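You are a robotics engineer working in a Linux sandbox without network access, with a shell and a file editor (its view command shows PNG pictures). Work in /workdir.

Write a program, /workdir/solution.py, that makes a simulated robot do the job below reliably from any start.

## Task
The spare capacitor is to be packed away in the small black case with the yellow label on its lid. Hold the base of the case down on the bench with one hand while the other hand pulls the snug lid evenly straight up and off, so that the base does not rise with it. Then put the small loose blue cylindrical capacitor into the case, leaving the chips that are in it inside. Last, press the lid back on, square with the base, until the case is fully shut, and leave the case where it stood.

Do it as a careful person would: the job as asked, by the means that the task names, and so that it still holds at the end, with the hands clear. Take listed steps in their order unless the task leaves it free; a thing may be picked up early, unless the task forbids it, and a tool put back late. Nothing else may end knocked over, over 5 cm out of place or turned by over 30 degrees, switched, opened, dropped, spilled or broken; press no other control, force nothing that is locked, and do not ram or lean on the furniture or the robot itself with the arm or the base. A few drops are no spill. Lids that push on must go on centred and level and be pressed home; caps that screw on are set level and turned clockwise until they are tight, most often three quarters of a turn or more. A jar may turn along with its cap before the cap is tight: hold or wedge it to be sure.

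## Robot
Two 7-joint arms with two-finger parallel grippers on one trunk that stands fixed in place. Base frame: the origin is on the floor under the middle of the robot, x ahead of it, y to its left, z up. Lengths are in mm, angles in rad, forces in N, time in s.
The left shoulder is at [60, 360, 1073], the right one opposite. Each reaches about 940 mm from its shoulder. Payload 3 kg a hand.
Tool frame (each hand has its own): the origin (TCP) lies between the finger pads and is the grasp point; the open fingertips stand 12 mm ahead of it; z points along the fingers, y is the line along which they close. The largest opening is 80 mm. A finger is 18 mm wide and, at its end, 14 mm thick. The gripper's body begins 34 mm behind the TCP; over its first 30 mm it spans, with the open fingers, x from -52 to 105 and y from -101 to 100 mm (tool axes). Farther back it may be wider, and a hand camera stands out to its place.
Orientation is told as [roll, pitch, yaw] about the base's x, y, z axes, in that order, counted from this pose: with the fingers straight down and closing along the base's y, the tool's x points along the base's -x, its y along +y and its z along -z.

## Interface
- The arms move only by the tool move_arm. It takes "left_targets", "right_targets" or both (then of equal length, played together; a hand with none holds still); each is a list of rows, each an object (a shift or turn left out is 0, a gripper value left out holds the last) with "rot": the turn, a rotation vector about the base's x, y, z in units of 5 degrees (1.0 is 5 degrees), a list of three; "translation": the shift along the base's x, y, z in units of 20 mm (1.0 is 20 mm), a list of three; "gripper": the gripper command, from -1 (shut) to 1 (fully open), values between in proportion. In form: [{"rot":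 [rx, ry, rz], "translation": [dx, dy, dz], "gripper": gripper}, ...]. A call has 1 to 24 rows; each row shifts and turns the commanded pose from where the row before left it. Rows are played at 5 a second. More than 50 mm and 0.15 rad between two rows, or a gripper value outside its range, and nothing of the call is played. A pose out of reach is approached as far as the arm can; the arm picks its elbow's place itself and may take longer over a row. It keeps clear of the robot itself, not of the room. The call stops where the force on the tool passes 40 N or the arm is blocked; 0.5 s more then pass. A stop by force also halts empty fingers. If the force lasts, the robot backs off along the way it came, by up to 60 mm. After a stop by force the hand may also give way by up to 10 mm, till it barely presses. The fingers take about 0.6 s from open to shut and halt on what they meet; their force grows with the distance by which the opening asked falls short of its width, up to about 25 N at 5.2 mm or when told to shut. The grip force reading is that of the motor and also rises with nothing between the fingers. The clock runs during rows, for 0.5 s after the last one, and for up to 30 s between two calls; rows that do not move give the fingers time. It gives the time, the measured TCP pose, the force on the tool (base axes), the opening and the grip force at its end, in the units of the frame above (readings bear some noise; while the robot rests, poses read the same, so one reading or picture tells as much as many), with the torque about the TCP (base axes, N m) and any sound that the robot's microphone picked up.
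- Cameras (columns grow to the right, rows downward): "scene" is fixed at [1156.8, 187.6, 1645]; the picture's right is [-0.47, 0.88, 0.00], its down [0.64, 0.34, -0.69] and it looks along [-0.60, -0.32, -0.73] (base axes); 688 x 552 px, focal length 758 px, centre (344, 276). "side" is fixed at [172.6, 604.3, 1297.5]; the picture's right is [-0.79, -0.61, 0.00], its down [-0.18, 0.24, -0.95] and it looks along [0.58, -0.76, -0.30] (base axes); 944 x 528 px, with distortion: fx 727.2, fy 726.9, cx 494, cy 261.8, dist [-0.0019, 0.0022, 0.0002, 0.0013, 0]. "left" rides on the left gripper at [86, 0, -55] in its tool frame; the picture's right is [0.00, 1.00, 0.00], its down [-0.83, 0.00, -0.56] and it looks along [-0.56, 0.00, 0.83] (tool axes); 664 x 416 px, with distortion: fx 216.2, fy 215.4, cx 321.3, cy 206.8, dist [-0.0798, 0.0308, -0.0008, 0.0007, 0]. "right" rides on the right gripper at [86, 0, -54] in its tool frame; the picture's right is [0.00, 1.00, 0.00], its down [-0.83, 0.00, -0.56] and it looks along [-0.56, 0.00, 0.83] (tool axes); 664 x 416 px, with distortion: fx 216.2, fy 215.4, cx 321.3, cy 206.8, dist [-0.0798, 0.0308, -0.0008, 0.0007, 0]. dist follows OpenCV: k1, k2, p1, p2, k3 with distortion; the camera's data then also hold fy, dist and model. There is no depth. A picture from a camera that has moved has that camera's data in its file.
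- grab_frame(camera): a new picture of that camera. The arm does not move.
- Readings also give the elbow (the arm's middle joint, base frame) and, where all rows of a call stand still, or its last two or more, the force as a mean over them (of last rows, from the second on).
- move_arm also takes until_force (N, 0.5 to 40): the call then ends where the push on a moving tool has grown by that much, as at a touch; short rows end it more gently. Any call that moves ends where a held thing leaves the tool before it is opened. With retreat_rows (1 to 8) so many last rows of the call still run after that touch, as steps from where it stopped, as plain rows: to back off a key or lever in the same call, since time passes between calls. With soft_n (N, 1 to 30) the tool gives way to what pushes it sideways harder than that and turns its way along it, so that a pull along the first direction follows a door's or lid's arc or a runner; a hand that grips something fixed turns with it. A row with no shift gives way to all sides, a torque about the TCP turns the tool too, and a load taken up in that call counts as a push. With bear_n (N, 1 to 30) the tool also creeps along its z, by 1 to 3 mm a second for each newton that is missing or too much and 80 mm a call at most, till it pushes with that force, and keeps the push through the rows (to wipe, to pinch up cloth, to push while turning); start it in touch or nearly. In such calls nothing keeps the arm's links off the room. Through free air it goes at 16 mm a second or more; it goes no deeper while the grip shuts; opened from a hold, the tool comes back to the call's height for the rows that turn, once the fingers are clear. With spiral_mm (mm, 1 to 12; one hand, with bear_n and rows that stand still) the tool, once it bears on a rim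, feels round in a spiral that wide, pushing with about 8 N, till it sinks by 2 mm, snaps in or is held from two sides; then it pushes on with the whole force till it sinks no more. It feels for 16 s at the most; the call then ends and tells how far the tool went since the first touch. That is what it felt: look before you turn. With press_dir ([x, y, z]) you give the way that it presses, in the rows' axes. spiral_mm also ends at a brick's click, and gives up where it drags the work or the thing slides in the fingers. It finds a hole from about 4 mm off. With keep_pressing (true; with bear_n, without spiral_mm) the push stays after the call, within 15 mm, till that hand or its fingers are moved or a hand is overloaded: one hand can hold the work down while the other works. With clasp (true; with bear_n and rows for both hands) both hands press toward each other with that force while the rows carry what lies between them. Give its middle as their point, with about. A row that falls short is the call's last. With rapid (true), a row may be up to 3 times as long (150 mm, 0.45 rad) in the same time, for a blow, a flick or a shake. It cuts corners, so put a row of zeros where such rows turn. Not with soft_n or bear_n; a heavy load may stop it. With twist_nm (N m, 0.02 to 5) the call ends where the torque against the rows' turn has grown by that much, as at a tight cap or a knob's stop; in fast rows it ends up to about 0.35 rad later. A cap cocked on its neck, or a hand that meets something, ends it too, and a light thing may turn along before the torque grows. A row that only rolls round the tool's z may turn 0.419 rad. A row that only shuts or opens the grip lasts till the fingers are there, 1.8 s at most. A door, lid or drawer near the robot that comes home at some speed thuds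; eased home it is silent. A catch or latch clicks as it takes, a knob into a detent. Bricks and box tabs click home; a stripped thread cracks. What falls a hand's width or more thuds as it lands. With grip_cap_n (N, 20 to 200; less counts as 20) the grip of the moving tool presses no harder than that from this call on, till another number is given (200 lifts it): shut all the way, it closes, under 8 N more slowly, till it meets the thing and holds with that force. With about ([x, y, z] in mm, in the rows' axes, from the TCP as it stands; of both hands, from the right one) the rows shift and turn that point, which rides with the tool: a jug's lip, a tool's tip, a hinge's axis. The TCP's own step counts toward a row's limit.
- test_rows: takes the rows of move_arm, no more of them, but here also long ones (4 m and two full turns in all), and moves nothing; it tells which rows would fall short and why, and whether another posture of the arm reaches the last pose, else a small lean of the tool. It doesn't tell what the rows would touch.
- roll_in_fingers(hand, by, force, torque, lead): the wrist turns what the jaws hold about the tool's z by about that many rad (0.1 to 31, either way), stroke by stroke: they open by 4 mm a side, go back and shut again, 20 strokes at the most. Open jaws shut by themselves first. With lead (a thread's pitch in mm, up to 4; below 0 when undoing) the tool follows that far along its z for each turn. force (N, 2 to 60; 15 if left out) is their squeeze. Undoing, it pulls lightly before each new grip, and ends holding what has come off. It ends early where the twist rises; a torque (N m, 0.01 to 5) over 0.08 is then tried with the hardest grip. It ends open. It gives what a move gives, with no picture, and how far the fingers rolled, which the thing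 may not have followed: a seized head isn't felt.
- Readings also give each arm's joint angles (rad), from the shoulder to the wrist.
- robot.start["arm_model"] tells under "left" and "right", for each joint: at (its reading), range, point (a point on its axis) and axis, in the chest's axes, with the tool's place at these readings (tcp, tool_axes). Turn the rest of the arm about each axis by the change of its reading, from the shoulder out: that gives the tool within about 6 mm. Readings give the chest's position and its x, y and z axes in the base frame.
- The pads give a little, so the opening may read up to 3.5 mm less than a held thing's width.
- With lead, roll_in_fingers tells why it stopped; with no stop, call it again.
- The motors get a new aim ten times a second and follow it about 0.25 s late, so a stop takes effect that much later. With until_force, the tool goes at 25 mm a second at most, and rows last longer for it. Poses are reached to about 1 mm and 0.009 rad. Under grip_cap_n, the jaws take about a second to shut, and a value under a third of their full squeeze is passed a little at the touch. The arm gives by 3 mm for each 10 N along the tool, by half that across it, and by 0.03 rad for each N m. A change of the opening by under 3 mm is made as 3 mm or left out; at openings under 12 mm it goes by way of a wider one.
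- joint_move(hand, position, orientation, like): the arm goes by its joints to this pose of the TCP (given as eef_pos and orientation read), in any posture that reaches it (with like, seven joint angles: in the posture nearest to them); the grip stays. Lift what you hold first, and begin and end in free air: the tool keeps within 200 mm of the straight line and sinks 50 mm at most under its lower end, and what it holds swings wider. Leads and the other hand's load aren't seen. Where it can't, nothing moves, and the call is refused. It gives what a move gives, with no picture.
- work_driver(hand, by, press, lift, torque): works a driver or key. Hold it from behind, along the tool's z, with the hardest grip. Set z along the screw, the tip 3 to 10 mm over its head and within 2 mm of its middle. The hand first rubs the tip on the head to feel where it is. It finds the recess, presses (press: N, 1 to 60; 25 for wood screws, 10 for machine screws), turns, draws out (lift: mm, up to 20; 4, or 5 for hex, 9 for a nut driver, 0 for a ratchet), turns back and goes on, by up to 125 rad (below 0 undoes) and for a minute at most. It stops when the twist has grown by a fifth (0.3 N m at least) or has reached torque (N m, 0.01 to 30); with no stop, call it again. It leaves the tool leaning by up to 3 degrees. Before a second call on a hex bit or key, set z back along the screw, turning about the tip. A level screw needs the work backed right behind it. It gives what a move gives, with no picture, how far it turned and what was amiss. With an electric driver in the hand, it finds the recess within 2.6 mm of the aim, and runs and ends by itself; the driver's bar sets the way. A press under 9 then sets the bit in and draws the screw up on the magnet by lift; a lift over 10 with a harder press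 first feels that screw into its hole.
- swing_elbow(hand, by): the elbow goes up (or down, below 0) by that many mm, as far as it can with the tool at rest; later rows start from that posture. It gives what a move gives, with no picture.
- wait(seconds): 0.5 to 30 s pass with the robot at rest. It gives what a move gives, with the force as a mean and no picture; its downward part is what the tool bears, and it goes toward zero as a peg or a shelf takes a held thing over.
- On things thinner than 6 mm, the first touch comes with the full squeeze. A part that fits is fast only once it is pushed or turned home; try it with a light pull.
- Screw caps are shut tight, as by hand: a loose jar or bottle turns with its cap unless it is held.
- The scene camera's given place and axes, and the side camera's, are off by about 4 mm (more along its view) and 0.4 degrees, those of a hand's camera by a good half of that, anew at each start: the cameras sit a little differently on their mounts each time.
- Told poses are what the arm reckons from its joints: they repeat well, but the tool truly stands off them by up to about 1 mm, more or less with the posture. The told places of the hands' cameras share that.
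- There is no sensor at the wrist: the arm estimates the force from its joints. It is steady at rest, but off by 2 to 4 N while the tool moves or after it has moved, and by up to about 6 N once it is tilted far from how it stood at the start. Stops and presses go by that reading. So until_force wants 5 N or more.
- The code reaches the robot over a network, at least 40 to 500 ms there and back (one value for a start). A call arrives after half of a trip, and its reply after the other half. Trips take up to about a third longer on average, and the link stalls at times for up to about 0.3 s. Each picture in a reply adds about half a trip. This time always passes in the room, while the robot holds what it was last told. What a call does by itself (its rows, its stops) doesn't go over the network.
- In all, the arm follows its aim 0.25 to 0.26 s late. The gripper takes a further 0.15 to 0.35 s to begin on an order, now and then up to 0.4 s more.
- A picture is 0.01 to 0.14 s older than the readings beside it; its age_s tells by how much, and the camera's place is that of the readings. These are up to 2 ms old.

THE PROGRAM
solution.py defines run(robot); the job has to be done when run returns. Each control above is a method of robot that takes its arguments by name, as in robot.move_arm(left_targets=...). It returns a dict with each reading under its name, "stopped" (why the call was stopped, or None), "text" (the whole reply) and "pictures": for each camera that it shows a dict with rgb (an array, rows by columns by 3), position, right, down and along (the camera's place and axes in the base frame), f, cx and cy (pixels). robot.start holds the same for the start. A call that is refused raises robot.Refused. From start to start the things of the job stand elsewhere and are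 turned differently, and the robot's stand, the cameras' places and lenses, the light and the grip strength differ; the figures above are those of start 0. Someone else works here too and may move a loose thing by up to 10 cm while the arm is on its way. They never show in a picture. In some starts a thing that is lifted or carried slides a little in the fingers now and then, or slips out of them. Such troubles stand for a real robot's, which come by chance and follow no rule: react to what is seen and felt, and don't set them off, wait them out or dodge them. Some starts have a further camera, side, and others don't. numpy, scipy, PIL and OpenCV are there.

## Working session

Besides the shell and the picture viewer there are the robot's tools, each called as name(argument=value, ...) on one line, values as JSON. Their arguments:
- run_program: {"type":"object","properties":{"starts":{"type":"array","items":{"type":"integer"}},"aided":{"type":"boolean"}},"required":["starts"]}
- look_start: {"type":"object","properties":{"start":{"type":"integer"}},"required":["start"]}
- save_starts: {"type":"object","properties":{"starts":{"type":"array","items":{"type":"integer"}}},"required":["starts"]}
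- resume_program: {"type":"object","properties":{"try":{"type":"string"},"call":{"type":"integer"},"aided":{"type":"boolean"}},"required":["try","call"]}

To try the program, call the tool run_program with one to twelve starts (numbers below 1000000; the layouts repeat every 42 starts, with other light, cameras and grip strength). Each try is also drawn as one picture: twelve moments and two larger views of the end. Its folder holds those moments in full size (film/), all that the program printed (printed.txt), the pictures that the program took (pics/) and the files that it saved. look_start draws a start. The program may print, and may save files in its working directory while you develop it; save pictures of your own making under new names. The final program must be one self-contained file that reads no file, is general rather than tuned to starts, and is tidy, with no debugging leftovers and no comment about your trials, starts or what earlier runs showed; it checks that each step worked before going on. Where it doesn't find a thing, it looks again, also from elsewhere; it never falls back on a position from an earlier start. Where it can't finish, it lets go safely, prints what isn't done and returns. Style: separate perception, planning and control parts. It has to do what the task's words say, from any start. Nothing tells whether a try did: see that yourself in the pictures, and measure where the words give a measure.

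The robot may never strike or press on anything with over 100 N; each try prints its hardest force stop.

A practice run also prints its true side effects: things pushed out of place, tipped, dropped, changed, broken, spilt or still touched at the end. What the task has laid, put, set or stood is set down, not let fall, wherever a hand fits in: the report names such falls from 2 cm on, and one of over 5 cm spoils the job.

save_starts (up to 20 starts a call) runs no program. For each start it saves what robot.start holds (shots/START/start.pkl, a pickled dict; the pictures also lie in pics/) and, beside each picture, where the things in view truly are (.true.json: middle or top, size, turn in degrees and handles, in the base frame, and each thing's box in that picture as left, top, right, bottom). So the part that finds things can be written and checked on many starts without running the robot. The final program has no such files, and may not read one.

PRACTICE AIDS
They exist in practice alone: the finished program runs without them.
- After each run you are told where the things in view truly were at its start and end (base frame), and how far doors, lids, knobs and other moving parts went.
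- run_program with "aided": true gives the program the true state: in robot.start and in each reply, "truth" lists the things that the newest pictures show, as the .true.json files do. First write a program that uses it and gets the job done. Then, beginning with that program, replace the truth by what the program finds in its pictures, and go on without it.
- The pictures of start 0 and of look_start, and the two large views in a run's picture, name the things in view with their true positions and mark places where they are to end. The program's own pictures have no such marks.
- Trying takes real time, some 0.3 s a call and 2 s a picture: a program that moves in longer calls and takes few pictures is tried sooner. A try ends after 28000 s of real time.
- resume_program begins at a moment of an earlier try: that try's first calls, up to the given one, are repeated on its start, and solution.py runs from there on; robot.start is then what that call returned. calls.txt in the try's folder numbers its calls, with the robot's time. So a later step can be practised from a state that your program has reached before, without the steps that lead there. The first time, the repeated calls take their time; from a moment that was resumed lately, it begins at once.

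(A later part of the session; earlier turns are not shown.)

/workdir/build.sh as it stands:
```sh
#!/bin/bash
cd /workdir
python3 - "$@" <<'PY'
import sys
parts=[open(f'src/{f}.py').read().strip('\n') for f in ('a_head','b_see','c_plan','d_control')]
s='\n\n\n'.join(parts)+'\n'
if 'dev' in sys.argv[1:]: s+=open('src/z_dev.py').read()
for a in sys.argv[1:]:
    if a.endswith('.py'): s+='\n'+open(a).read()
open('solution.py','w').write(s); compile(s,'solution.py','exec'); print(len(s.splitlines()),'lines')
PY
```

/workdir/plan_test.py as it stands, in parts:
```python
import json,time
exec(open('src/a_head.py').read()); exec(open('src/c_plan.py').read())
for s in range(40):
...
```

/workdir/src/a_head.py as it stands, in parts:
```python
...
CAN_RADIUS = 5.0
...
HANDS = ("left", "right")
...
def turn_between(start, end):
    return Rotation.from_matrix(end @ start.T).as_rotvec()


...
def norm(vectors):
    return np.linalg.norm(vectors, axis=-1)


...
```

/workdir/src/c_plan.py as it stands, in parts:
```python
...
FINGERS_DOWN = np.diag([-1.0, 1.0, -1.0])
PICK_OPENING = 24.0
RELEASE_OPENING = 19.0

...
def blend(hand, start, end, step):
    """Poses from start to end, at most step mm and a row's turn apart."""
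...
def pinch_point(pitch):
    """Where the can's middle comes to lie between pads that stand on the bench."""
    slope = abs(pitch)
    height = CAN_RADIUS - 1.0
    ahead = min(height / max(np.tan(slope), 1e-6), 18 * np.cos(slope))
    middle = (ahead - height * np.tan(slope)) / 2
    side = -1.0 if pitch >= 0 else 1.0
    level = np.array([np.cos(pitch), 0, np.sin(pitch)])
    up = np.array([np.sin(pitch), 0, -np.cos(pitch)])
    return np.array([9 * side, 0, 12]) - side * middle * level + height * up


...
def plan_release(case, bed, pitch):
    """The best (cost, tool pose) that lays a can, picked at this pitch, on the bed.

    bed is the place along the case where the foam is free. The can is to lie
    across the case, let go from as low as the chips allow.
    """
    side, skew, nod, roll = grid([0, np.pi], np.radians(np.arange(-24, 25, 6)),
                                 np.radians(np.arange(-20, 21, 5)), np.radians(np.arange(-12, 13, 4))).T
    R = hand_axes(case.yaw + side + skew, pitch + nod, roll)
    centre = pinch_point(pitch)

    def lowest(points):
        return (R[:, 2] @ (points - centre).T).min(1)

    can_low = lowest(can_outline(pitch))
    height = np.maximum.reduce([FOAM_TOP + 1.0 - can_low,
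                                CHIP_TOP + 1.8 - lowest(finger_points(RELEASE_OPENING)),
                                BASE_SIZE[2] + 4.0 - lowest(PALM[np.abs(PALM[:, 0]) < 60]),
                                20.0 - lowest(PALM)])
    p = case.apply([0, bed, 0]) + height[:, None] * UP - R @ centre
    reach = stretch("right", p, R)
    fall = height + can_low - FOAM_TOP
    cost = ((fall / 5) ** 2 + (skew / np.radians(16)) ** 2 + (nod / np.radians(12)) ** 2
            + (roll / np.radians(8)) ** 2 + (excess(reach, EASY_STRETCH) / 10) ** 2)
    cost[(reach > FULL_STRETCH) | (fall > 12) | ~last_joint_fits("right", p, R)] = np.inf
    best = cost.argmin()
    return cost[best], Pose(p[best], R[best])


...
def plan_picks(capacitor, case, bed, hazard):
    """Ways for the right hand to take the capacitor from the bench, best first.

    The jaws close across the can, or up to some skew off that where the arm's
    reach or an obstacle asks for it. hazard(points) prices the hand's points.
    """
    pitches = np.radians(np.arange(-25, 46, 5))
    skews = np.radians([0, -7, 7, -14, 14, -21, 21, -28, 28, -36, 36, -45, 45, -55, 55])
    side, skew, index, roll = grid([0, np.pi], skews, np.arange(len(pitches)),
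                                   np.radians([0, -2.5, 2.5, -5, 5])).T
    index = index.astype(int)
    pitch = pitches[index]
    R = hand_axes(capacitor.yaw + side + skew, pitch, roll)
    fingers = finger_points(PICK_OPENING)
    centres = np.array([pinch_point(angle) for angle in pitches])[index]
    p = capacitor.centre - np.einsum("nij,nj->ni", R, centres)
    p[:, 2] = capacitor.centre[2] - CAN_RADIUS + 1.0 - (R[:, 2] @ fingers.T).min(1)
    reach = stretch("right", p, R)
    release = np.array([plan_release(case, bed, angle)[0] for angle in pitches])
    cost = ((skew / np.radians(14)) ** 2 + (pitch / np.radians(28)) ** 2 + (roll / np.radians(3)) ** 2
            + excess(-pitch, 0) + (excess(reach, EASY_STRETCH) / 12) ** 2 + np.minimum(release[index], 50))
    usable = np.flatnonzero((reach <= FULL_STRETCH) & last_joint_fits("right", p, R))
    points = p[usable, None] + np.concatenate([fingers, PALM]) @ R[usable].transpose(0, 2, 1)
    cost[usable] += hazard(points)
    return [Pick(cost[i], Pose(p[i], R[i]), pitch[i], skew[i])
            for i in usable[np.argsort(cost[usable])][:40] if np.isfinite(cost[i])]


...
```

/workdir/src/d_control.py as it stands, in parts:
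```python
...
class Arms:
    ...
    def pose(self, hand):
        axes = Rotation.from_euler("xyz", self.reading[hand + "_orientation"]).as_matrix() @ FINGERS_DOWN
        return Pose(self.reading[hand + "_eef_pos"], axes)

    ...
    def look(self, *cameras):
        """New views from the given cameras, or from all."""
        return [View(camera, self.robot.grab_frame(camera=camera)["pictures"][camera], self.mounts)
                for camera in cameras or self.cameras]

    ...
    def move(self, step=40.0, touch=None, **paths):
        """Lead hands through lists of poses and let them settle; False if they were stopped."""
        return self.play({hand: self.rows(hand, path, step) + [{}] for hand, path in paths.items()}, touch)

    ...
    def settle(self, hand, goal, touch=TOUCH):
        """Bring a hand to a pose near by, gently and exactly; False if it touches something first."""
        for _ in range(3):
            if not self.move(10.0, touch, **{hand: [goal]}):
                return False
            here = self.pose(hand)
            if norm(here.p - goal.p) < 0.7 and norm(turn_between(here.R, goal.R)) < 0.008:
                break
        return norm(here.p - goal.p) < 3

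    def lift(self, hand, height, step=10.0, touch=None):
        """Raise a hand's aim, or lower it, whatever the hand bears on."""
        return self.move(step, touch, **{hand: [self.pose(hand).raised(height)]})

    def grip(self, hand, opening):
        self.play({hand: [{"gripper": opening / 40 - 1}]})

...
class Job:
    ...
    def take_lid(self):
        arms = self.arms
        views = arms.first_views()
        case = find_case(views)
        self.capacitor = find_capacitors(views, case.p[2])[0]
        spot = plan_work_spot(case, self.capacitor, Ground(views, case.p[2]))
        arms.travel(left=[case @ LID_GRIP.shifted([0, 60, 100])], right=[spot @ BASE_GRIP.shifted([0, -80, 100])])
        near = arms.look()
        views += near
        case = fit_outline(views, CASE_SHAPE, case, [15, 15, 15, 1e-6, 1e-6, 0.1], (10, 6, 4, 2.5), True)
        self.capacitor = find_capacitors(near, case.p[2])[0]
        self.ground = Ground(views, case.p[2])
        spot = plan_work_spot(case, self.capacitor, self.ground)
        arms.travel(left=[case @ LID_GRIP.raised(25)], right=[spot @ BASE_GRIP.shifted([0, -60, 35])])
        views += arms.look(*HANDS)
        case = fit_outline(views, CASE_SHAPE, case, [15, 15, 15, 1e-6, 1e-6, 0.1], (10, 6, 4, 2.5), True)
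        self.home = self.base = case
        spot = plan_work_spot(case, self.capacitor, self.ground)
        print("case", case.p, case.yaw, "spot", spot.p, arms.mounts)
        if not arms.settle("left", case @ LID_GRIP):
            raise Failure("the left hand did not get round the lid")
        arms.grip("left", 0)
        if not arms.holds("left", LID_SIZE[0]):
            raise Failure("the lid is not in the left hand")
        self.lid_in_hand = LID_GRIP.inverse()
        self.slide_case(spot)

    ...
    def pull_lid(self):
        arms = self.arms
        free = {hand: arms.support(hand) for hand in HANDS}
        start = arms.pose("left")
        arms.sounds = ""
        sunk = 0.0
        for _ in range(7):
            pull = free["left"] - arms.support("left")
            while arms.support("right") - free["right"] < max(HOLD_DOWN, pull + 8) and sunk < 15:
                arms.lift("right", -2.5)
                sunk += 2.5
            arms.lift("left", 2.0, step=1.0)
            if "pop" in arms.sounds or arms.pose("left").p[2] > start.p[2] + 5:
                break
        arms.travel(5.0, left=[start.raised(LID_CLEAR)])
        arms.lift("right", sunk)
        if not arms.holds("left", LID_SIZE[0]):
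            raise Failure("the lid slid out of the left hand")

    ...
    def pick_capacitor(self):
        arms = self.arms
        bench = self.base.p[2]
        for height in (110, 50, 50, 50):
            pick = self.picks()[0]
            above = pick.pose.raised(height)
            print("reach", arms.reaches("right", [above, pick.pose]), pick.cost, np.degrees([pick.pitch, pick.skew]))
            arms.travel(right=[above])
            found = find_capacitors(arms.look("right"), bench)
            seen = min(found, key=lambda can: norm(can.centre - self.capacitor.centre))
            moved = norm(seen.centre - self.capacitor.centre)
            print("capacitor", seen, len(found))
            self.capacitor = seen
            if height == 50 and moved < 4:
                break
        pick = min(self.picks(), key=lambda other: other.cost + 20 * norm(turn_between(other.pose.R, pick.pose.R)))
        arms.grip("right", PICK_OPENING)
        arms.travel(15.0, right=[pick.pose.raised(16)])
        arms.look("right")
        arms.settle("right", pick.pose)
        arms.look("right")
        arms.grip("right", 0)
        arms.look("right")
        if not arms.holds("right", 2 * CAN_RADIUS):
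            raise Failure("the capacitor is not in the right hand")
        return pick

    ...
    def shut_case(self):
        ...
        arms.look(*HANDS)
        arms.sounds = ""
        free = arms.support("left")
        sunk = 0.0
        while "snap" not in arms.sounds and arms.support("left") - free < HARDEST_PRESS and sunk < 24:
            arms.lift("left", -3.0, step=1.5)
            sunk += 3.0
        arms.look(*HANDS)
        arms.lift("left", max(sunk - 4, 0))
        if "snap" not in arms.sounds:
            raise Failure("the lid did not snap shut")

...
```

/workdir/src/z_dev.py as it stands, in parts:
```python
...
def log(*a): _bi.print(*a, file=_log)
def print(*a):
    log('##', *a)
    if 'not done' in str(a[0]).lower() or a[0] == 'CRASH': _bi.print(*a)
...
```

```bash
cd /workdir; cut -c1-260 runs/008_start21/log.txt
```

```text
        T black chip case [728.  99. 870.   0.   0.]
        T spare capacitor [ 839. -119.  855.   11.    0.]
        T chip case lid [729. 289. 876.   0.   0.]
  #1 t59  | R [844.1, -118.4, 867.8] F[-0.5, 0.1, -0.3] o24.4 g0.0
  #2 t60  | R [844.1, -118.3, 867.7] F[-0.5, 0.1, -0.4] o24.4 g0.1
  #3 t61  | R [844.1, -118.4, 866.5] F[-0.2, -0.1, -0.2] o24.4 g0.0
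  #4 t62  | R [844.2, -118.4, 866.7] F[-0.2, 0.0, -0.2] o24.4 g0.0
  #5 t63  | R [844.2, -118.4, 865.6] F[0.1, 0.0, 0.1] o24.4 g0.2
  #6 t64  | R [844.3, -118.5, 865.7] F[0.2, -0.1, 0.1] o24.4 g0.1
  #7 t65  | R [844.0, -118.2, 864.7] F[-0.2, 0.5, -0.1] o24.4 g0.1
  #8 t66  | R [844.0, -118.2, 864.7] F[0.0, 0.5, -0.1] o24.4 g0.1
  #9 t68  | R [844.1, -118.1, 864.6] F[-0.2, 0.3, 1.9] o24.4 g0.2
  #10 t68  | R [844.0, -118.1, 864.6] F[0.5, 0.5, 2.4] o24.4 g0.0
  #11 t70  | R [844.0, -118.1, 864.6] F[-0.3, 0.4, 3.6] o24.4 g0.2
  #12 t70  | R [844.0, -118.1, 864.6] F[-0.3, 0.4, 3.8] o24.4 g0.2
  #13 t72  | R [844.0, -118.1, 864.6] F[-1.0, 0.2, 5.2] o24.4 g0.4
  #14 t72  | R [844.0, -118.1, 864.6] F[-1.0, 0.1, 5.3] o24.4 g0.3
  #15 t74  | R [844.0, -118.1, 864.6] F[-1.6, -0.2, 6.7] o24.4 g0.4
  #16 t75  | R [844.0, -118.1, 864.6] F[0.2, 0.4, 2.4] o24.4 g0.1
  #17 t76  | R [843.7, -118.3, 867.6] F[0.2, 1.2, 0.0] o24.4 g0.0
  #18 t79  | R [843.5, -117.9, 864.6] F[-0.7, 1.2, 0.3] o24.4 g0.0 STOP: stopped in row 13 (right hand): the force on the tool changed by as much as was asked; the commanded pose now lies on the row's line, as far along as the tool got
  #19 t81  | R [844.3, -117.6, 867.4] F[0.3, 1.7, -0.2] o24.4 g0.0
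  #20 t82  | R [844.6, -118.9, 868.7] F[0.9, 1.0, -0.1] o24.4 g0.1
  #21 t84  | R [844.3, -118.7, 864.9] F[0.1, 0.9, -0.1] o24.4 g0.0 STOP: stopped in row 8 (right hand): the force on the tool changed by as much as was asked; the commanded pose now lies on the row's line, as far along as the tool got
  #22 t85  | R [844.2, -117.3, 868.1] F[0.9, 0.1, 0.3] o24.4 g0.1
  #23 t87  | R [844.0, -118.3, 868.0] F[-0.1, 1.2, -0.3] o24.4 g0.0
  #24 t88  | R [843.8, -118.1, 864.6] F[0.1, 0.4, -0.2] o24.4 g0.1 STOP: stopped in row 5 (right hand): the force on the tool changed by as much as was asked; the commanded pose now lies on the row's line, as far along as the tool got
  #25 t90  | R [844.3, -118.5, 866.5] F[-0.8, 0.4, -0.9] o24.4 g0.1
  #26 t91  | R [844.0, -118.2, 867.0] F[-0.6, 0.4, 0.1] o24.4 g0.0
  #27 t92 grip | R [843.6, -118.0, 866.6] F[-0.7, 0.5, 0.1] o8.7 g31.1
        T spare capacitor [ 839. -119.  855.   13.    7.]
  #28 t94 lift | R [843.9, -118.1, 876.4] F[0.1, 0.8, 1.3] o8.7 g30.7
        T spare capacitor [ 839. -119.  865.   13.    7.]
  #29 pic right
        T spare chip1 [728. 120. 880.  -4.   0.]
        T spare chip2 [728.  78. 880.   5.   0.]
  #30 t96 lift | R [844.0, -117.8, 866.6] F[-0.3, 0.6, 1.1] o8.7 g31.5
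        T spare capacitor [ 839. -119.  855.   13.    7.]
  #31 t97 grip | R [844.0, -117.8, 866.6] F[-0.2, 0.6, 1.0] o23.7 g0.1
        T spare capacitor [ 839. -119.  855.   13.   11.]
  #32 t99  | R [844.1, -117.7, 867.9] F[0.5, 1.1, -0.2] o23.7 g0.0
  #33 t100  | R [843.4, -118.2, 866.5] F[0.5, 0.5, -0.5] o23.7 g0.0
  #34 t101 grip | R [843.4, -118.2, 866.6] F[0.4, 0.5, -0.5] o8.7 g30.9
  #35 t102 lift | R [844.0, -118.4, 877.1] F[-0.4, 0.3, -1.0] o8.7 g31.0
        T spare capacitor [ 839. -119.  866.   13.   12.]
  #36 pic right
  #37 t105 lift | R [843.4, -118.2, 867.0] F[0.5, 0.4, -0.1] o8.7 g30.6
        T spare capacitor [ 839. -119.  856.   13.   12.]
  #38 t106 grip | R [843.5, -118.3, 867.1] F[0.7, 0.5, -0.1] o23.7 g0.0
  #39 t108  | R [844.3, -117.4, 868.3] F[0.0, 0.5, 0.1] o23.7 g0.1
  #40 t109  | R [843.9, -118.7, 868.9] F[0.7, 1.0, 0.5] o23.7 g0.0
  #41 t110 grip | R [843.8, -118.6, 868.7] F[0.7, 1.0, 0.5] o8.7 g31.2
  #42 t111 lift | R [843.7, -118.7, 878.0] F[-0.1, 0.5, -0.1] o8.7 g31.2
        T spare capacitor [ 839. -119.  865.   14.   11.]
  #43 pic right
  #44 t114 lift | R [843.8, -118.3, 868.2] F[-0.5, 0.3, 0.3] o8.7 g31.1
        T spare capacitor [ 840. -119.  855.   14.   11.]
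  #45 t115 grip | R [843.8, -118.4, 868.2] F[-0.6, 0.0, 0.0] o23.7 g0.0
```

```bash
cd /workdir; python3 - <<'EOF'
p='src/c_plan.py'; s=open(p).read()
s=s.replace("PICK_OPENING = 24.0\n","PICK_CLEARANCE = 2.4\nPICK_OPENING = 24.0\n")
s=s.replace("height = CAN_RADIUS - 1.0","height = CAN_RADIUS - PICK_CLEARANCE").replace("CAN_RADIUS + 1.0 - (R","CAN_RADIUS + PICK_CLEARANCE - (R")
s=s.replace("CHIP_TOP + 1.8 -","CHIP_TOP + 2.4 -")
open(p,'w').write(s)
p='src/d_control.py'; s=open(p).read()
s=s.replace('''        for _ in range(3):
            if not self.move(10.0, touch, **{hand: [goal]}):
                return False
            here = self.pose(hand)
            if norm(here.p - goal.p) < 0.7 and norm(turn_between(here.R, goal.R)) < 0.008:
                break
''','''        for _ in range(3):
            here = self.pose(hand)
            way = blend(hand, here, goal, 1.5)
            if not self.move(10.0, touch, **{hand: way[-4:]}):
                return False
            here = self.pose(hand)
            if norm(here.p - goal.p) < 0.9 and norm(turn_between(here.R, goal.R)) < 0.008:
                break
''')
s=s.replace('''        arms.look("right")
        arms.settle("right", pick.pose)
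        arms.look("right")
        arms.grip("right", 0)
        arms.look("right")
''','''        arms.settle("right", pick.pose)
        arms.grip("right", 0)
''').replace('''        arms.look("right")
        arms.settle("right", release)
        arms.look("right")
''','''        arms.look("right")
        arms.settle("right", release)
''').replace('''        arms.look(*HANDS)
        arms.sounds = ""''','''        arms.sounds = ""''').replace('''        arms.look(*HANDS)
        arms.lift("left", max''','''        arms.lift("left", max''')
open(p,'w').write(s)
EOF
./build.sh dev
cat > summ.py <<'EOF'
import sys,glob,re
for d in sorted(glob.glob('runs/*')):
    n=int(d.split('/')[1][:3])
    if not int(sys.argv[1])<=n<=int(sys.argv[2] if len(sys.argv)>2 else 9999): continue
    try: L=open(d+'/log.txt').read().split('\n')
    except Exception: print(d,'no log'); continue
    last={}
    for l in L:
        m=re.match(r'\s+T (.*?) \[(.*)\]',l)
        if m: last[m[1]]=m[2].split()
    print('==',d,' '.join(f"{k[-6:]}:{','.join(x.rstrip('.') for x in v)}" for k,v in last.items()))
    for l in L:
        if 'STOP' in l or 'not done' in l.lower() or 'CRASH' in l or 'Error' in l or 'fall short' in l or ('TEXT' in l and not re.search(r'TEXT: heard: (pop|snap)$',l)) or l.startswith('## !'): print('    ',l.strip()[:330])
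EOF
```

```text
1078 lines
```

run_program(starts=[0,1,2,3,4,5,6,7,8,9], aided=true)

```text
start 0: the program ran to its end; ended at 97 s after 83 calls; force stops 0; side effects: none; picture: runs/009_start0/film.png
truly, at the start (base frame, mm): black chip case middle [729.0, 49.0, 870.0], turned 0.0 degrees; spare capacitor middle [868.0, -161.0, 855.0], turned 110.0 degrees; chip case lid middle [729.0, 49.0, 896.0], turned 0.0 degrees; pliers middle [913.0, 291.0, 858.0], turned -70.0 degrees; preheater power key middle [921.0, 400.0, 876.0], slid to -0.0 (shut 0.0, open 2.0); preheater dial middle [911.0, 444.0, 874.0], turned to 0.0 degrees (shut 0.0, open 240.0)
truly, at the end (base frame, mm): black chip case middle [729.0, 48.0, 870.0], turned 0.0 degrees; chip case lid middle [729.0, 48.0, 896.0], turned 0.0 degrees; new relay middle [936.0, -203.0, 863.0], turned -96.0 degrees; new relay middle [956.0, -205.0, 863.0], turned -96.0 degrees; control board middle [965.0, -181.0, 869.0], turned -96.0 degrees; iron cord middle [976.0, 96.0, 856.0]; pliers middle [913.0, 291.0, 858.0], turned -70.0 degrees; lacquer brush middle [998.0, -22.0, 854.0], turned 2.0 degrees; flux brush middle [998.0, -2.0, 854.0], turned 2.0 degrees; old relay middle [944.0, -304.0, 861.0], turned 15.0 degrees; cover flap middle [1022.0, -192.0, 880.0], turned to -0.0 degrees (shut 0.0, open 110.0); old relay middle [966.0, -302.0, 861.0], turned -135.0 degrees; small solder reel middle [1045.0, -65.0, 866.0], turned -90.0 degrees; silicone work mat middle [1018.0, -262.0, 857.0], turned -90.0 degrees; preheater power key middle [921.0, 400.0, 876.0], slid to -0.0 (shut 0.0, open 2.0); tip tinner tin middle [1080.0, -132.0, 871.0], turned -70.0 degrees
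truly, parts that move: preheater power key slides from 0 (shut) to 2 (open) mm: -0 at the start, -0 to -0 on the way, -0 at the end; preheater dial turns from 0 (shut) to 240 (open) degrees: 0 at the start, 0 to 0 on the way, 0 at the end; cover flap turns from 0 (shut) to 110 (open) degrees: -0 at the start, -0 to -0 on the way, -0 at the end

start 1: the program ran to its end; ended at 97 s after 79 calls; force stops 0; side effects: none; picture: runs/009_start1/film.png
truly, at the start (base frame, mm): black chip case middle [779.0, 99.0, 870.0], turned 0.0 degrees; spare capacitor middle [722.0, -186.0, 855.0], turned 61.0 degrees; chip case lid middle [779.0, 99.0, 896.0], turned 0.0 degrees
truly, at the end (base frame, mm): black chip case middle [778.0, 99.0, 870.0], turned 0.0 degrees; chip case lid middle [778.0, 99.0, 896.0], turned 0.0 degrees; new relay middle [986.0, -153.0, 863.0], turned -96.0 degrees; new relay middle [1006.0, -155.0, 863.0], turned -96.0 degrees; control board middle [1015.0, -131.0, 869.0], turned -96.0 degrees; iron cord middle [1026.0, 146.0, 856.0]; pliers middle [963.0, 341.0, 858.0], turned -70.0 degrees; lacquer brush middle [1048.0, 28.0, 854.0], turned 2.0 degrees; flux brush middle [1048.0, 48.0, 854.0], turned 2.0 degrees; old relay middle [994.0, -254.0, 861.0], turned 15.0 degrees; cover flap middle [1072.0, -142.0, 880.0], turned to -0.0 degrees (shut 0.0, open 110.0); old relay middle [1016.0, -252.0, 861.0], turned -135.0 degrees; small solder reel middle [1095.0, -15.0, 866.0], turned -90.0 degrees; silicone work mat middle [1068.0, -212.0, 857.0], turned -90.0 degrees; tip tinner tin middle [1130.0, -82.0, 871.0], turned -70.0 degrees; soldering iron middle [1151.0, 235.0, 891.0], turned -90.0 degrees
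truly, parts that move: cover flap turns from 0 (shut) to 110 (open) degrees: -0 at the start, -0 to -0 on the way, -0 at the end; preheater power key slides from 0 (shut) to 2 (open) mm: -0 at the start, -0 to -0 on the way, -0 at the end; preheater dial turns from 0 (shut) to 240 (open) degrees: 0 at the start, 0 to 0 on the way, 0 at the end

start 2: the program ran to its end; ended at 100 s after 83 calls; force stops 0; side effects: none; picture: runs/009_start2/film.png
truly, at the start (base frame, mm): black chip case middle [729.0, 99.0, 870.0], turned 0.0 degrees; spare capacitor middle [717.0, -4.0, 855.0], turned -170.0 degrees; chip case lid middle [729.0, 99.0, 896.0], turned 0.0 degrees; new relay middle [936.0, -153.0, 863.0], turned -96.0 degrees; old relay middle [944.0, -254.0, 861.0], turned 15.0 degrees; new relay middle [956.0, -155.0, 863.0], turned -96.0 degrees; control board middle [965.0, -131.0, 869.0], turned -96.0 degrees; old relay middle [966.0, -252.0, 861.0], turned -135.0 degrees
truly, at the end (base frame, mm): black chip case middle [727.0, 98.0, 870.0], turned 0.0 degrees; chip case lid middle [727.0, 98.0, 896.0], turned 0.0 degrees; new relay middle [936.0, -153.0, 863.0], turned -96.0 degrees; new relay middle [956.0, -155.0, 863.0], turned -96.0 degrees; control board middle [965.0, -131.0, 869.0], turned -96.0 degrees; iron cord middle [976.0, 146.0, 856.0]; pliers middle [913.0, 341.0, 858.0], turned -70.0 degrees; lacquer brush middle [998.0, 28.0, 854.0], turned 2.0 degrees; flux brush middle [998.0, 48.0, 854.0], turned 2.0 degrees; old relay middle [944.0, -254.0, 861.0], turned 15.0 degrees; cover flap middle [1022.0, -142.0, 880.0], turned to -0.0 degrees (shut 0.0, open 110.0); old relay middle [966.0, -252.0,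 861.0], turned -135.0 degrees; small solder reel middle [1045.0, -15.0, 866.0], turned -90.0 degrees; silicone work mat middle [1018.0, -212.0, 857.0], turned -90.0 degrees; preheater power key middle [921.0, 450.0, 876.0], slid to -0.0 (shut 0.0, open 2.0); tip tinner tin middle [1080.0, -82.0, 871.0], turned -70.0 degrees
truly, parts that move: cover flap turns from 0 (shut) to 110 (open) degrees: -0 at the start, -0 to -0 on the way, -0 at the end; preheater power key slides from 0 (shut) to 2 (open) mm: -0 at the start, -0 to -0 on the way, -0 at the end; preheater dial turns from 0 (shut) to 240 (open) degrees: 0 at the start, 0 to 0 on the way, 0 at the end

start 3: the program ran to its end; ended at 109 s after 86 calls; force stops 0; side effects: none; picture: runs/009_start3/film.png
truly, at the start (base frame, mm): black chip case middle [828.0, 99.0, 870.0], turned 0.0 degrees; spare capacitor middle [845.0, -21.0, 855.0], turned 67.0 degrees; chip case lid middle [829.0, 99.0, 896.0], turned 0.0 degrees
truly, at the end (base frame, mm): black chip case middle [828.0, 99.0, 870.0], turned 0.0 degrees; chip case lid middle [828.0, 99.0, 896.0], turned 0.0 degrees; new relay middle [1036.0, -153.0, 863.0], turned -96.0 degrees; new relay middle [1056.0, -155.0, 863.0], turned -96.0 degrees; pliers middle [1013.0, 342.0, 858.0], turned -70.0 degrees; iron cord middle [1076.0, 146.0, 856.0]; control board middle [1065.0, -131.0, 869.0], turned -96.0 degrees; lacquer brush middle [1098.0, 28.0, 854.0], turned 2.0 degrees; flux brush middle [1098.0, 48.0, 854.0], turned 2.0 degrees; cover flap middle [1122.0, -141.0, 880.0], turned to -0.0 degrees (shut 0.0, open 110.0); small solder reel middle [1145.0, -15.0, 866.0], turned -90.0 degrees; silicone work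 mat middle [1118.0, -212.0, 857.0], turned -90.0 degrees; soldering iron middle [1201.0, 235.0, 891.0], turned -90.0 degrees; tip tinner tin middle [1180.0, -82.0, 871.0], turned -70.0 degrees; module cover middle [1167.0, -148.0, 880.0], turned -97.0 degrees; preheater dial middle [1011.0, 494.0, 874.0], turned to 0.0 degrees (shut 0.0, open 240.0)
truly, parts that move: cover flap turns from 0 (shut) to 110 (open) degrees: -0 at the start, -0 to -0 on the way, -0 at the end; preheater power key slides from 0 (shut) to 2 (open) mm: -0 at the start, -0 to -0 on the way, -0 at the end; preheater dial turns from 0 (shut) to 240 (open) degrees: 0 at the start, 0 to 0 on the way, 0 at the end

start 4: the program ran to its end; ended at 110 s after 87 calls; force stops 0; side effects: none; picture: runs/009_start4/film.png
truly, at the start (base frame, mm): black chip case middle [828.0, 99.0, 870.0], turned 0.0 degrees; spare capacitor middle [806.0, -220.0, 855.0], turned 13.0 degrees; chip case lid middle [829.0, 99.0, 896.0], turned 0.0 degrees
truly, at the end (base frame, mm): black chip case middle [829.0, 99.0, 870.0], turned 0.0 degrees; chip case lid middle [829.0, 99.0, 896.0], turned 1.0 degrees; new relay middle [1036.0, -153.0, 863.0], turned -96.0 degrees; new relay middle [1056.0, -155.0, 863.0], turned -96.0 degrees; iron cord middle [1076.0, 146.0, 856.0]; control board middle [1065.0, -131.0, 869.0], turned -96.0 degrees; pliers middle [1013.0, 342.0, 858.0], turned -70.0 degrees; lacquer brush middle [1098.0, 28.0, 854.0], turned 2.0 degrees; old relay middle [1044.0, -253.0, 861.0], turned 15.0 degrees; flux brush middle [1098.0, 48.0, 854.0], turned 2.0 degrees; cover flap middle [1122.0, -141.0, 880.0], turned to -0.0 degrees (shut 0.0, open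 110.0); old relay middle [1066.0, -251.0, 861.0], turned -135.0 degrees; small solder reel middle [1145.0, -15.0, 866.0], turned -90.0 degrees; silicone work mat middle [1118.0, -212.0, 857.0], turned -90.0 degrees; soldering iron middle [1201.0, 235.0, 891.0], turned -90.0 degrees; tip tinner tin middle [1180.0, -82.0, 871.0], turned -70.0 degrees
truly, parts that move: cover flap turns from 0 (shut) to 110 (open) degrees: -0 at the start, -0 to -0 on the way, -0 at the end; preheater power key slides from 0 (shut) to 2 (open) mm: -0 at the start, -0 to -0 on the way, -0 at the end; preheater dial turns from 0 (shut) to 240 (open) degrees: 0 at the start, 0 to 0 on the way, 0 at the end

start 5: the program ran to its end; ended at 110 s after 85 calls; force stops 0; side effects: none; picture: runs/009_start5/film.png
truly, at the start (base frame, mm): black chip case middle [829.0, 149.0, 870.0], turned 0.0 degrees; spare capacitor middle [845.0, -192.0, 855.0], turned 103.0 degrees; chip case lid middle [829.0, 149.0, 896.0], turned 0.0 degrees
truly, at the end (base frame, mm): black chip case middle [828.0, 149.0, 870.0], turned 0.0 degrees; chip case lid middle [828.0, 149.0, 896.0], turned 0.0 degrees; new relay middle [1036.0, -103.0, 863.0], turned -96.0 degrees; iron cord middle [1076.0, 196.0, 856.0]; pliers middle [1013.0, 391.0, 858.0], turned -70.0 degrees; new relay middle [1056.0, -105.0, 863.0], turned -96.0 degrees; control board middle [1065.0, -81.0, 869.0], turned -96.0 degrees; old relay middle [1044.0, -204.0, 861.0], turned 15.0 degrees; flux brush middle [1098.0, 98.0, 854.0], turned 2.0 degrees; lacquer brush middle [1098.0, 78.0, 854.0], turned 2.0 degrees; cover flap middle [1122.0, -92.0, 880.0], turned to -0.0 degrees (shut 0.0, open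 110.0); old relay middle [1066.0, -202.0, 861.0], turned -135.0 degrees; preheater power key middle [1021.0, 500.0, 876.0], slid to -0.0 (shut 0.0, open 2.0); small solder reel middle [1145.0, 35.0, 866.0], turned -90.0 degrees; soldering iron middle [1201.0, 285.0, 891.0], turned -90.0 degrees; silicone work mat middle [1118.0, -162.0, 857.0], turned -90.0 degrees
truly, parts that move: cover flap turns from 0 (shut) to 110 (open) degrees: -0 at the start, -0 to -0 on the way, -0 at the end; preheater power key slides from 0 (shut) to 2 (open) mm: -0 at the start, -0 to -0 on the way, -0 at the end; preheater dial turns from 0 (shut) to 240 (open) degrees: 0 at the start, 0 to 0 on the way, 0 at the end

start 6: the program ran to its end; ended at 121 s after 83 calls; force stops 0; side effects: none; picture: runs/009_start6/film.png
truly, at the start (base frame, mm): black chip case middle [729.0, 49.0, 870.0], turned 0.0 degrees; spare capacitor middle [788.0, 15.0, 855.0], turned 54.0 degrees; chip case lid middle [729.0, 49.0, 896.0], turned 0.0 degrees
truly, at the end (base frame, mm): black chip case middle [728.0, 49.0, 870.0], turned 0.0 degrees; chip case lid middle [728.0, 49.0, 896.0], turned 0.0 degrees; new relay middle [936.0, -203.0, 863.0], turned -96.0 degrees; new relay middle [956.0, -205.0, 863.0], turned -96.0 degrees; control board middle [965.0, -181.0, 869.0], turned -96.0 degrees; iron cord middle [976.0, 96.0, 856.0]; pliers middle [913.0, 291.0, 858.0], turned -70.0 degrees; lacquer brush middle [998.0, -22.0, 854.0], turned 2.0 degrees; flux brush middle [998.0, -2.0, 854.0], turned 2.0 degrees; cover flap middle [1022.0, -192.0, 880.0], turned to -0.0 degrees (shut 0.0, open 110.0); small solder reel middle [1045.0, -65.0, 866.0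], turned -90.0 degrees; silicone work mat middle [1018.0, -262.0, 857.0], turned -90.0 degrees; preheater power key middle [921.0, 400.0, 876.0], slid to -0.0 (shut 0.0, open 2.0); tip tinner tin middle [1080.0, -132.0, 871.0], turned -70.0 degrees; soldering iron middle [1101.0, 185.0, 891.0], turned -90.0 degrees; module cover middle [1067.0, -198.0, 880.0], turned -97.0 degrees
truly, parts that move: cover flap turns from 0 (shut) to 110 (open) degrees: -0 at the start, -0 to -0 on the way, -0 at the end; preheater power key slides from 0 (shut) to 2 (open) mm: -0 at the start, -0 to -0 on the way, -0 at the end; preheater dial turns from 0 (shut) to 240 (open) degrees: 0 at the start, 0 to 0 on the way, 0 at the end

start 7: the program ran to its end; ended at 115 s after 84 calls; force stops 0; side effects: none; picture: runs/009_start7/film.png
truly, at the start (base frame, mm): black chip case middle [779.0, 99.0, 870.0], turned 0.0 degrees; spare capacitor middle [842.0, -187.0, 855.0], turned 14.0 degrees
truly, at the end (base frame, mm): black chip case middle [779.0, 99.0, 870.0], turned -1.0 degrees; chip case lid middle [779.0, 99.0, 896.0], turned 0.0 degrees; new relay middle [986.0, -153.0, 863.0], turned -96.0 degrees; new relay middle [1006.0, -155.0, 863.0], turned -96.0 degrees; control board middle [1015.0, -131.0, 869.0], turned -96.0 degrees; iron cord middle [1026.0, 146.0, 856.0]; pliers middle [963.0, 341.0, 858.0], turned -70.0 degrees; lacquer brush middle [1048.0, 28.0, 854.0], turned 2.0 degrees; flux brush middle [1048.0, 48.0, 854.0], turned 2.0 degrees; old relay middle [994.0, -254.0, 861.0], turned 15.0 degrees; cover flap middle [1072.0, -142.0, 880.0], turned to -0.0 degrees (shut 0.0, open 110.0); old relay middle [1016.0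, -252.0, 861.0], turned -135.0 degrees; small solder reel middle [1095.0, -15.0, 866.0], turned -90.0 degrees; silicone work mat middle [1068.0, -212.0, 857.0], turned -90.0 degrees; tip tinner tin middle [1130.0, -82.0, 871.0], turned -70.0 degrees; soldering iron middle [1151.0, 235.0, 891.0], turned -90.0 degrees
truly, parts that move: cover flap turns from 0 (shut) to 110 (open) degrees: -0 at the start, -0 to -0 on the way, -0 at the end; preheater power key slides from 0 (shut) to 2 (open) mm: -0 at the start, -0 to -0 on the way, -0 at the end; preheater dial turns from 0 (shut) to 240 (open) degrees: 0 at the start, 0 to 0 on the way, 0 at the end

start 8: the program ran to its end; ended at 105 s after 90 calls; force stops 0; side effects: none; picture: runs/009_start8/film.png
truly, at the start (base frame, mm): black chip case middle [829.0, 99.0, 870.0], turned 0.0 degrees; spare capacitor middle [786.0, -96.0, 855.0], turned -100.0 degrees
truly, at the end (base frame, mm): black chip case middle [829.0, 99.0, 870.0], turned 0.0 degrees; chip case lid middle [829.0, 99.0, 896.0], turned 0.0 degrees; new relay middle [1036.0, -153.0, 863.0], turned -96.0 degrees; new relay middle [1056.0, -155.0, 863.0], turned -96.0 degrees; iron cord middle [1076.0, 146.0, 856.0]; pliers middle [1013.0, 341.0, 858.0], turned -70.0 degrees; control board middle [1065.0, -131.0, 869.0], turned -96.0 degrees; lacquer brush middle [1098.0, 28.0, 854.0], turned 2.0 degrees; flux brush middle [1098.0, 48.0, 854.0], turned 2.0 degrees; cover flap middle [1122.0, -142.0, 880.0], turned to -0.0 degrees (shut 0.0, open 110.0); small solder reel middle [1145.0, -15.0, 866.0], turned -90.0 degrees; silicone work mat middle [1118.0, -212.0, 857.0], turned -90.0 degrees; soldering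 iron middle [1201.0, 235.0, 891.0], turned -90.0 degrees; tip tinner tin middle [1180.0, -82.0, 871.0], turned -70.0 degrees; preheater dial middle [1011.0, 494.0, 874.0], turned to 0.0 degrees (shut 0.0, open 240.0); module cover middle [1167.0, -148.0, 880.0], turned -97.0 degrees
truly, parts that move: cover flap turns from 0 (shut) to 110 (open) degrees: -0 at the start, -0 to -0 on the way, -0 at the end; preheater dial turns from 0 (shut) to 240 (open) degrees: 0 at the start, 0 to 0 on the way, 0 at the end; preheater power key slides from 0 (shut) to 2 (open) mm: -0 at the start, -0 to -0 on the way, -0 at the end

start 9: the program ran to its end; ended at 58 s after 48 calls; force stops 0; side effects: esd case/cap is still touched; picture: runs/009_start9/film.png
truly, at the start (base frame, mm): black chip case middle [778.0, 49.0, 870.0], turned 0.0 degrees; spare capacitor middle [764.0, -240.0, 855.0], turned -32.0 degrees; chip case lid middle [779.0, 49.0, 896.0], turned 0.0 degrees
truly, at the end (base frame, mm): black chip case middle [779.0, 49.0, 870.0], turned 0.0 degrees; spare capacitor middle [744.0, -190.0, 855.0], turned -24.0 degrees; chip case lid middle [778.0, 239.0, 876.0], turned 0.0 degrees; spare chip middle [778.0, 70.0, 880.0], turned -4.0 degrees; pliers middle [963.0, 292.0, 858.0], turned -70.0 degrees; spare chip middle [778.0, 28.0, 880.0], turned 5.0 degrees; new relay middle [986.0, -203.0, 863.0], turned -96.0 degrees; old relay middle [994.0, -303.0, 861.0], turned 15.0 degrees; old relay middle [1016.0, -301.0, 861.0], turned -135.0 degrees; control board middle [1015.0, -181.0, 869.0], turned -96.0 degrees; preheater dial middle [961.0, 444.0, 874.0], turned to 0.0 degrees (shut 0.0, open 240.0); iron cord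 middle [1026.0, 96.0, 856.0]; cover flap middle [1072.0, -191.0, 880.0], turned to -0.0 degrees (shut 0.0, open 110.0); silicone work mat middle [1068.0, -262.0, 857.0], turned -90.0 degrees; lacquer brush middle [1048.0, -22.0, 854.0], turned 2.0 degrees; soldering iron middle [1151.0, 185.0, 891.0], turned -90.0 degrees
truly, parts that move: cover flap turns from 0 (shut) to 110 (open) degrees: -0 at the start, -0 to -0 on the way, -0 at the end; preheater power key slides from 0 (shut) to 2 (open) mm: -0 at the start, -0 to -0 on the way, -0 at the end; preheater dial turns from 0 (shut) to 240 (open) degrees: 0 at the start, 0 to 0 on the way, 0 at the end
Not done: the capacitor is not in the right hand
```

```bash
cd /workdir; python3 summ.py 9 9; tail -32 runs/009_start9/log.txt | cut -c1-220; for s in 0 1 2 3 4 5 6 7 8; do echo $s; grep -h "## lid\|## capac\|T spare cap" runs/009_start$s/log.txt | cut -c1-150; done
```

```text
== runs/009_start0 p case:729,49,870,0,0 acitor:737,50,883,178,11 se lid:729,48,897,0,0  chip1:728,70,880,-4,0  chip2:728,27,880,5,0
== runs/009_start1 p case:779,98,870,0,0 acitor:783,99,883,-179,11 se lid:779,98,897,0,0  chip1:779,120,880,-4,0  chip2:779,78,880,5,0
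== runs/009_start2 p case:727,99,870,0,0 acitor:732,98,883,178,11 se lid:727,99,897,0,0  chip1:728,120,880,-4,0  chip2:728,78,880,5,0
== runs/009_start3 p case:828,99,871,0,0 acitor:817,98,883,4,5 se lid:828,99,897,0,0  chip1:828,120,881,-4,0  chip2:828,78,881,5,0
== runs/009_start4 p case:828,98,870,0,0 acitor:830,100,883,2,11 se lid:829,99,896,1,1  chip1:828,119,880,-4,0  chip2:828,77,880,5,0
== runs/009_start5 p case:828,149,870,0,0 acitor:836,151,883,-172,11 se lid:828,149,896,0,0  chip1:829,170,880,-4,0  chip2:829,129,880,5,0
== runs/009_start6 p case:729,49,870,0,0 acitor:723,51,883,0,11 se lid:729,49,896,0,0  chip1:728,70,880,-4,0  chip2:728,28,880,5,0
== runs/009_start7 p case:779,99,870,-1,0 acitor:774,99,883,0,11 se lid:779,99,896,0,0  chip1:777,120,880,-4,0  chip2:777,78,880,5,0
== runs/009_start8 p case:828,100,870,0,0 acitor:831,103,883,-172,11 se lid:829,100,896,0,0  chip1:828,121,880,-4,0  chip2:828,79,880,5,0
== runs/009_start9 p case:780,49,870,0,0 acitor:744,-190,855,-24,11 se lid:778,240,877,0,0  chip1:778,70,880,-4,0  chip2:778,28,880,5,0
     ## Not done: the capacitor is not in the right hand
  #28 pic scene
  #29 pic right
        T spare chip1 [778.  28. 880.   5.   0.]
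        T spare chip2 [778.  70. 880.  -4.   0.]
  #30 pic left
  #31 pic side
## base [778.66  48.68 849.02] 0.004276101530600801 bed 1.0 [0.2777777777777778, 1.0, 0.4807692307692308, 1.0]
  #32 t38 travel<inspect_base | R [778.9, -67.1, 964.5] F[1.2, -0.8, -1.0] o79.9 g0.1
  #33 test every row is in reach
## reach True 0.9203670415728802 [10.  0.]
  #34 t44 travel<pick_capacitor | R [772.7, -175.2, 973.0] F[-0.4, -1.2, 2.2] o79.9 g0.1
        T spare chip1 [778.  70. 880.  -4.   0.]
        T spare chip2 [778.  28. 880.   5.   0.]
  #35 t48 travel<pick_capacitor | R [767.1, -242.8, 976.6] F[0.1, 1.5, 0.1] o79.9 g0.1
  #36 pic right
## capacitor Capacitor(centre=array([ 769.45, -241.92,  854.02]), yaw=np.float64(-0.6077549092720658), leads=0) 1
  #37 test every row is in reach
## reach True 0.9203670415728802 [10.  0.]
  #38 t49 travel<pick_capacitor | R [769.5, -241.3, 914.5] F[0.6, 0.1, 0.8] o79.9 g0.1
  #39 pic right
## capacitor Capacitor(centre=array([ 768.53, -240.96,  854.02]), yaw=np.float64(-0.5554426247088368), leads=0) 1
  #40 t51 grip<pick_capacitor | R [769.4, -241.5, 914.7] F[0.5, 0.2, 0.9] o24.4 g0.0
  #41 t53 travel<pick_capacitor | R [768.3, -241.0, 881.3] F[-1.5, 1.1, 1.7] o24.4 g0.1
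        T spare capacitor [ 744. -190.  855.  -24.   11.]
  #42 t55 settle<pick_capacitor | R [768.3, -241.1, 863.8] F[-1.2, 1.5, 0.3] o24.4 g0.1
  #43 t56 settle<pick_capacitor | R [768.1, -240.4, 865.2] F[0.8, 0.4, 1.3] o24.4 g0.1
  #44 t57 grip<pick_capacitor | R [768.0, -240.4, 865.1] F[0.8, 0.4, 1.3] o0.0 g30.3
## Not done: the capacitor is not in the right hand
  #45 pic scene
  #46 pic right
  #47 pic left
  #48 pic side
0
        T spare capacitor [ 868. -161.  855.  110.    0.]
## capacitor Capacitor(centre=array([ 864.54, -153.96,  854.43]), yaw=np.float64(1.9634197111957508), leads=0) 1
## capacitor Capacitor(centre=array([ 864.59, -154.  ,  854.43]), yaw=np.float64(1.8974090149604401), leads=-1) 1
        T spare capacitor [ 871. -163.  855.  120.   17.]
        T spare capacitor [ 870. -163.  901.  120.   17.]
        T spare capacitor [735.  50. 900. 177.  16.]
        T spare capacitor [735.  50. 884. 178.  15.]
        T spare capacitor [737.  50. 883. 178.  11.]
## lid [730.02 163.7  865.43] [ 0.73  0.18 -0.37] [ 0. -0.  0.]
## lid [730.43  49.11 864.33] [ 0.76  0.09 -0.58] [ 0. -0.  0.]
1
        T spare capacitor [ 722. -186.  855.   61.    0.]
## capacitor Capacitor(centre=array([ 726.98, -179.72,  854.72]), yaw=np.float64(1.124836646989285), leads=0) 1
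## capacitor Capacitor(centre=array([ 727.01, -179.34,  854.72]), yaw=np.float64(1.0478140536204787), leads=-1) 1
        T spare capacitor [ 724. -187.  855.   68.   12.]
        T spare capacitor [ 723. -188.  902.   67.   11.]
        T spare capacitor [780.  99. 902. 180.  12.]
        T spare capacitor [ 781.  100.  887. -180.   12.]
        T spare capacitor [ 783.   99.  883. -179.   11.]
## lid [776.65 211.7  862.28] [-1.23  0.44 -3.92] [0. 0. 0.]
## lid [775.52  98.65 862.01] [-0.94  0.75 -3.18] [0.01 0.   0.  ]
2
        T spare capacitor [ 717.   -4.  855. -170.    0.]
## capacitor Capacitor(centre=array([710.12,  -4.57, 856.17]), yaw=np.float64(0.184966599003653), leads=0) 1
## capacitor Capacitor(centre=array([709.95,  -4.7 , 856.17]), yaw=np.float64(3.2833768967243167), leads=-1) 1
        T spare capacitor [ 717.   -4.  855. -172.    4.]
        T spare capacitor [ 717.   -3.  903. -172.    4.]
        T spare capacitor [730.  98. 902. 180.   5.]
        T spare capacitor [729.  99. 887. 180.   4.]
        T spare capacitor [732.  98. 883. 178.  11.]
## lid [726.88 211.85 868.59] [-0.53 -0.72  0.39] [-0. -0.  0.]
## lid [726.98  96.27 866.39] [-0.54 -0.4  -0.03] [ 0.01 -0.   -0.  ]
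3
        T spare capacitor [845. -21. 855.  67.   0.]
## capacitor Capacitor(centre=array([848.  , -15.33, 853.69]), yaw=np.float64(1.1930503893855053), leads=0) 1
## capacitor Capacitor(centre=array([849.28, -10.63, 853.69]), yaw=np.float64(1.130063311323645), leads=0) 1
## capacitor Capacitor(centre=array([849.14, -11.69, 853.69]), yaw=np.float64(1.1492802553408048), leads=0) 1
        T spare capacitor [844. -21. 856.  60.   5.]
        T spare capacitor [845. -21. 903.  60.   5.]
        T spare capacitor [806.  90. 901.   7.   9.]
        T spare capacitor [806.  90. 886.   7.   9.]
        T spare capacitor [805.  90. 883.   4.  11.]
## lid [816.13 205.77 864.28] [0.44 0.37 0.17] [0.01 0.   0.  ]
## lid [816.99  91.29 864.52] [ 0.68  0.49 -0.68] [0. 0. 0.]
        T spare capacitor [817.  98. 883.   4.  12.]
        T spare capacitor [817.  98. 883.   4.   5.]
4
        T spare capacitor [ 806. -220.  855.   13.    0.]
## capacitor Capacitor(centre=array([ 811.48, -219.12,  853.82]), yaw=np.float64(0.17601640993336), leads=0) 1
## capacitor Capacitor(centre=array([ 811.33, -219.03,  853.82]), yaw=np.float64(0.2256501182857952), leads=-1) 1
        T spare capacitor [ 806. -220.  855.   13.    5.]
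        T spare capacitor [ 806. -220.  901.   13.    6.]
        T spare capacitor [815.  91. 900.   1.   8.]
        T spare capacitor [815.  91. 886.   0.   8.]
        T spare capacitor [817.  92. 883.   2.  11.]
## lid [813.88 205.88 862.2 ] [-0.36  0.61 -3.4 ] [ 0.   -0.01  0.  ]
## lid [814.41  92.71 857.29] [-0.58  3.72 -7.3 ] [ 0.06  0.   -0.01]
        T spare capacitor [817.  92. 883.   2.   9.]
        T spare capacitor [817.  92. 883.   2.  11.]
        T spare capacitor [829.  98. 883.   2.  11.]
        T spare capacitor [830. 100. 883.   2.  11.]
5
        T spare capacitor [ 845. -192.  855.  103.    0.]
## capacitor Capacitor(centre=array([ 844.34, -184.41,  854.08]), yaw=np.float64(1.808473542473756), leads=0) 1
## capacitor Capacitor(centre=array([ 844.19, -184.28,  854.08]), yaw=np.float64(1.7944186961186208), leads=-1) 1
        T spare capacitor [ 847. -192.  855.  111.   10.]
        T spare capacitor [ 847. -192.  903.  111.   10.]
        T spare capacitor [ 801.  135.  905. -173.   15.]
        T spare capacitor [ 801.  135.  889. -173.   15.]
        T spare capacitor [ 806.  135.  883. -172.   11.]
## lid [796.98 246.94 866.63] [-0.13  0.34  0.73] [-0. -0. -0.]
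## lid [797.05 132.6  864.82] [-0.36  0.3  -0.28] [ 0.01 -0.    0.  ]
        T spare capacitor [ 836.  151.  883. -172.   11.]
6
        T spare capacitor [788.  15. 855.  54.   0.]
## capacitor Capacitor(centre=array([790.44,  18.17, 852.7 ]), yaw=np.float64(0.9381333371400524), leads=0) 1
## capacitor Capacitor(centre=array([789.74,  17.94, 852.7 ]), yaw=np.float64(0.9180022703124489), leads=0) 1
        T spare capacitor [786.  16. 855.  32.   3.]
        T spare capacitor [785.  16. 902.  32.   3.]
        T spare capacitor [724.  51. 902.   0.   6.]
        T spare capacitor [723.  51. 887.   0.   6.]
        T spare capacitor [723.  51. 883.   0.  11.]
## lid [729.1  163.66 864.19] [0.1  0.76 0.39] [-0. -0.  0.]
## lid [728.24  49.28 864.12] [0.15 1.18 0.11] [0.01 0.   0.  ]
7
        T spare capacitor [ 842. -187.  855.   14.    0.]
## capacitor Capacitor(centre=array([ 847.47, -183.75,  856.69]), yaw=np.float64(0.2389850982173768), leads=0) 1
## capacitor Capacitor(centre=array([ 846.71, -184.44,  856.69]), yaw=np.float64(0.25373755865765707), leads=0) 1
        T spare capacitor [ 842. -185.  855.   15.    0.]
        T spare capacitor [ 842. -186.  901.   14.    0.]
        T spare capacitor [771.  98. 901.   0.   6.]
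        T spare capacitor [770.  97. 886.   0.   5.]
        T spare capacitor [772.  98. 883.   0.  11.]
## lid [774.35 212.41 868.16] [-1.16  1.01  0.56] [ 0.01 -0.    0.  ]
## lid [774.89  97.61 868.02] [-1.02  0.41  0.32] [ 0. -0.  0.]
        T spare capacitor [774.  99. 883.   0.  11.]
8
        T spare capacitor [ 786.  -96.  855. -100.    0.]
## capacitor Capacitor(centre=array([ 784.43, -103.13,  853.62]), yaw=np.float64(1.359813387021929), leads=0) 1
## capacitor Capacitor(centre=array([ 784.16, -103.42,  853.62]), yaw=np.float64(1.3828440165324094), leads=1) 1
        T spare capacitor [785. -96. 855. -94.   7.]
        T spare capacitor [785. -97. 901. -94.   9.]
        T spare capacitor [803.  16. 901.  78.  51.]
        T spare capacitor [ 816.  100.  903. -175.   10.]
        T spare capacitor [ 814.  102.  887. -174.   11.]
        T spare capacitor [ 815.  102.  883. -172.   11.]
## lid [813.72 214.24 859.56] [ 0.71  1.52 -5.24] [ 0.02 -0.    0.01]
## lid [813.7  101.19 854.31] [  0.64   1.45 -10.49] [ 0.03 -0.    0.  ]
        T spare capacitor [ 831.  103.  883. -172.   11.]
```

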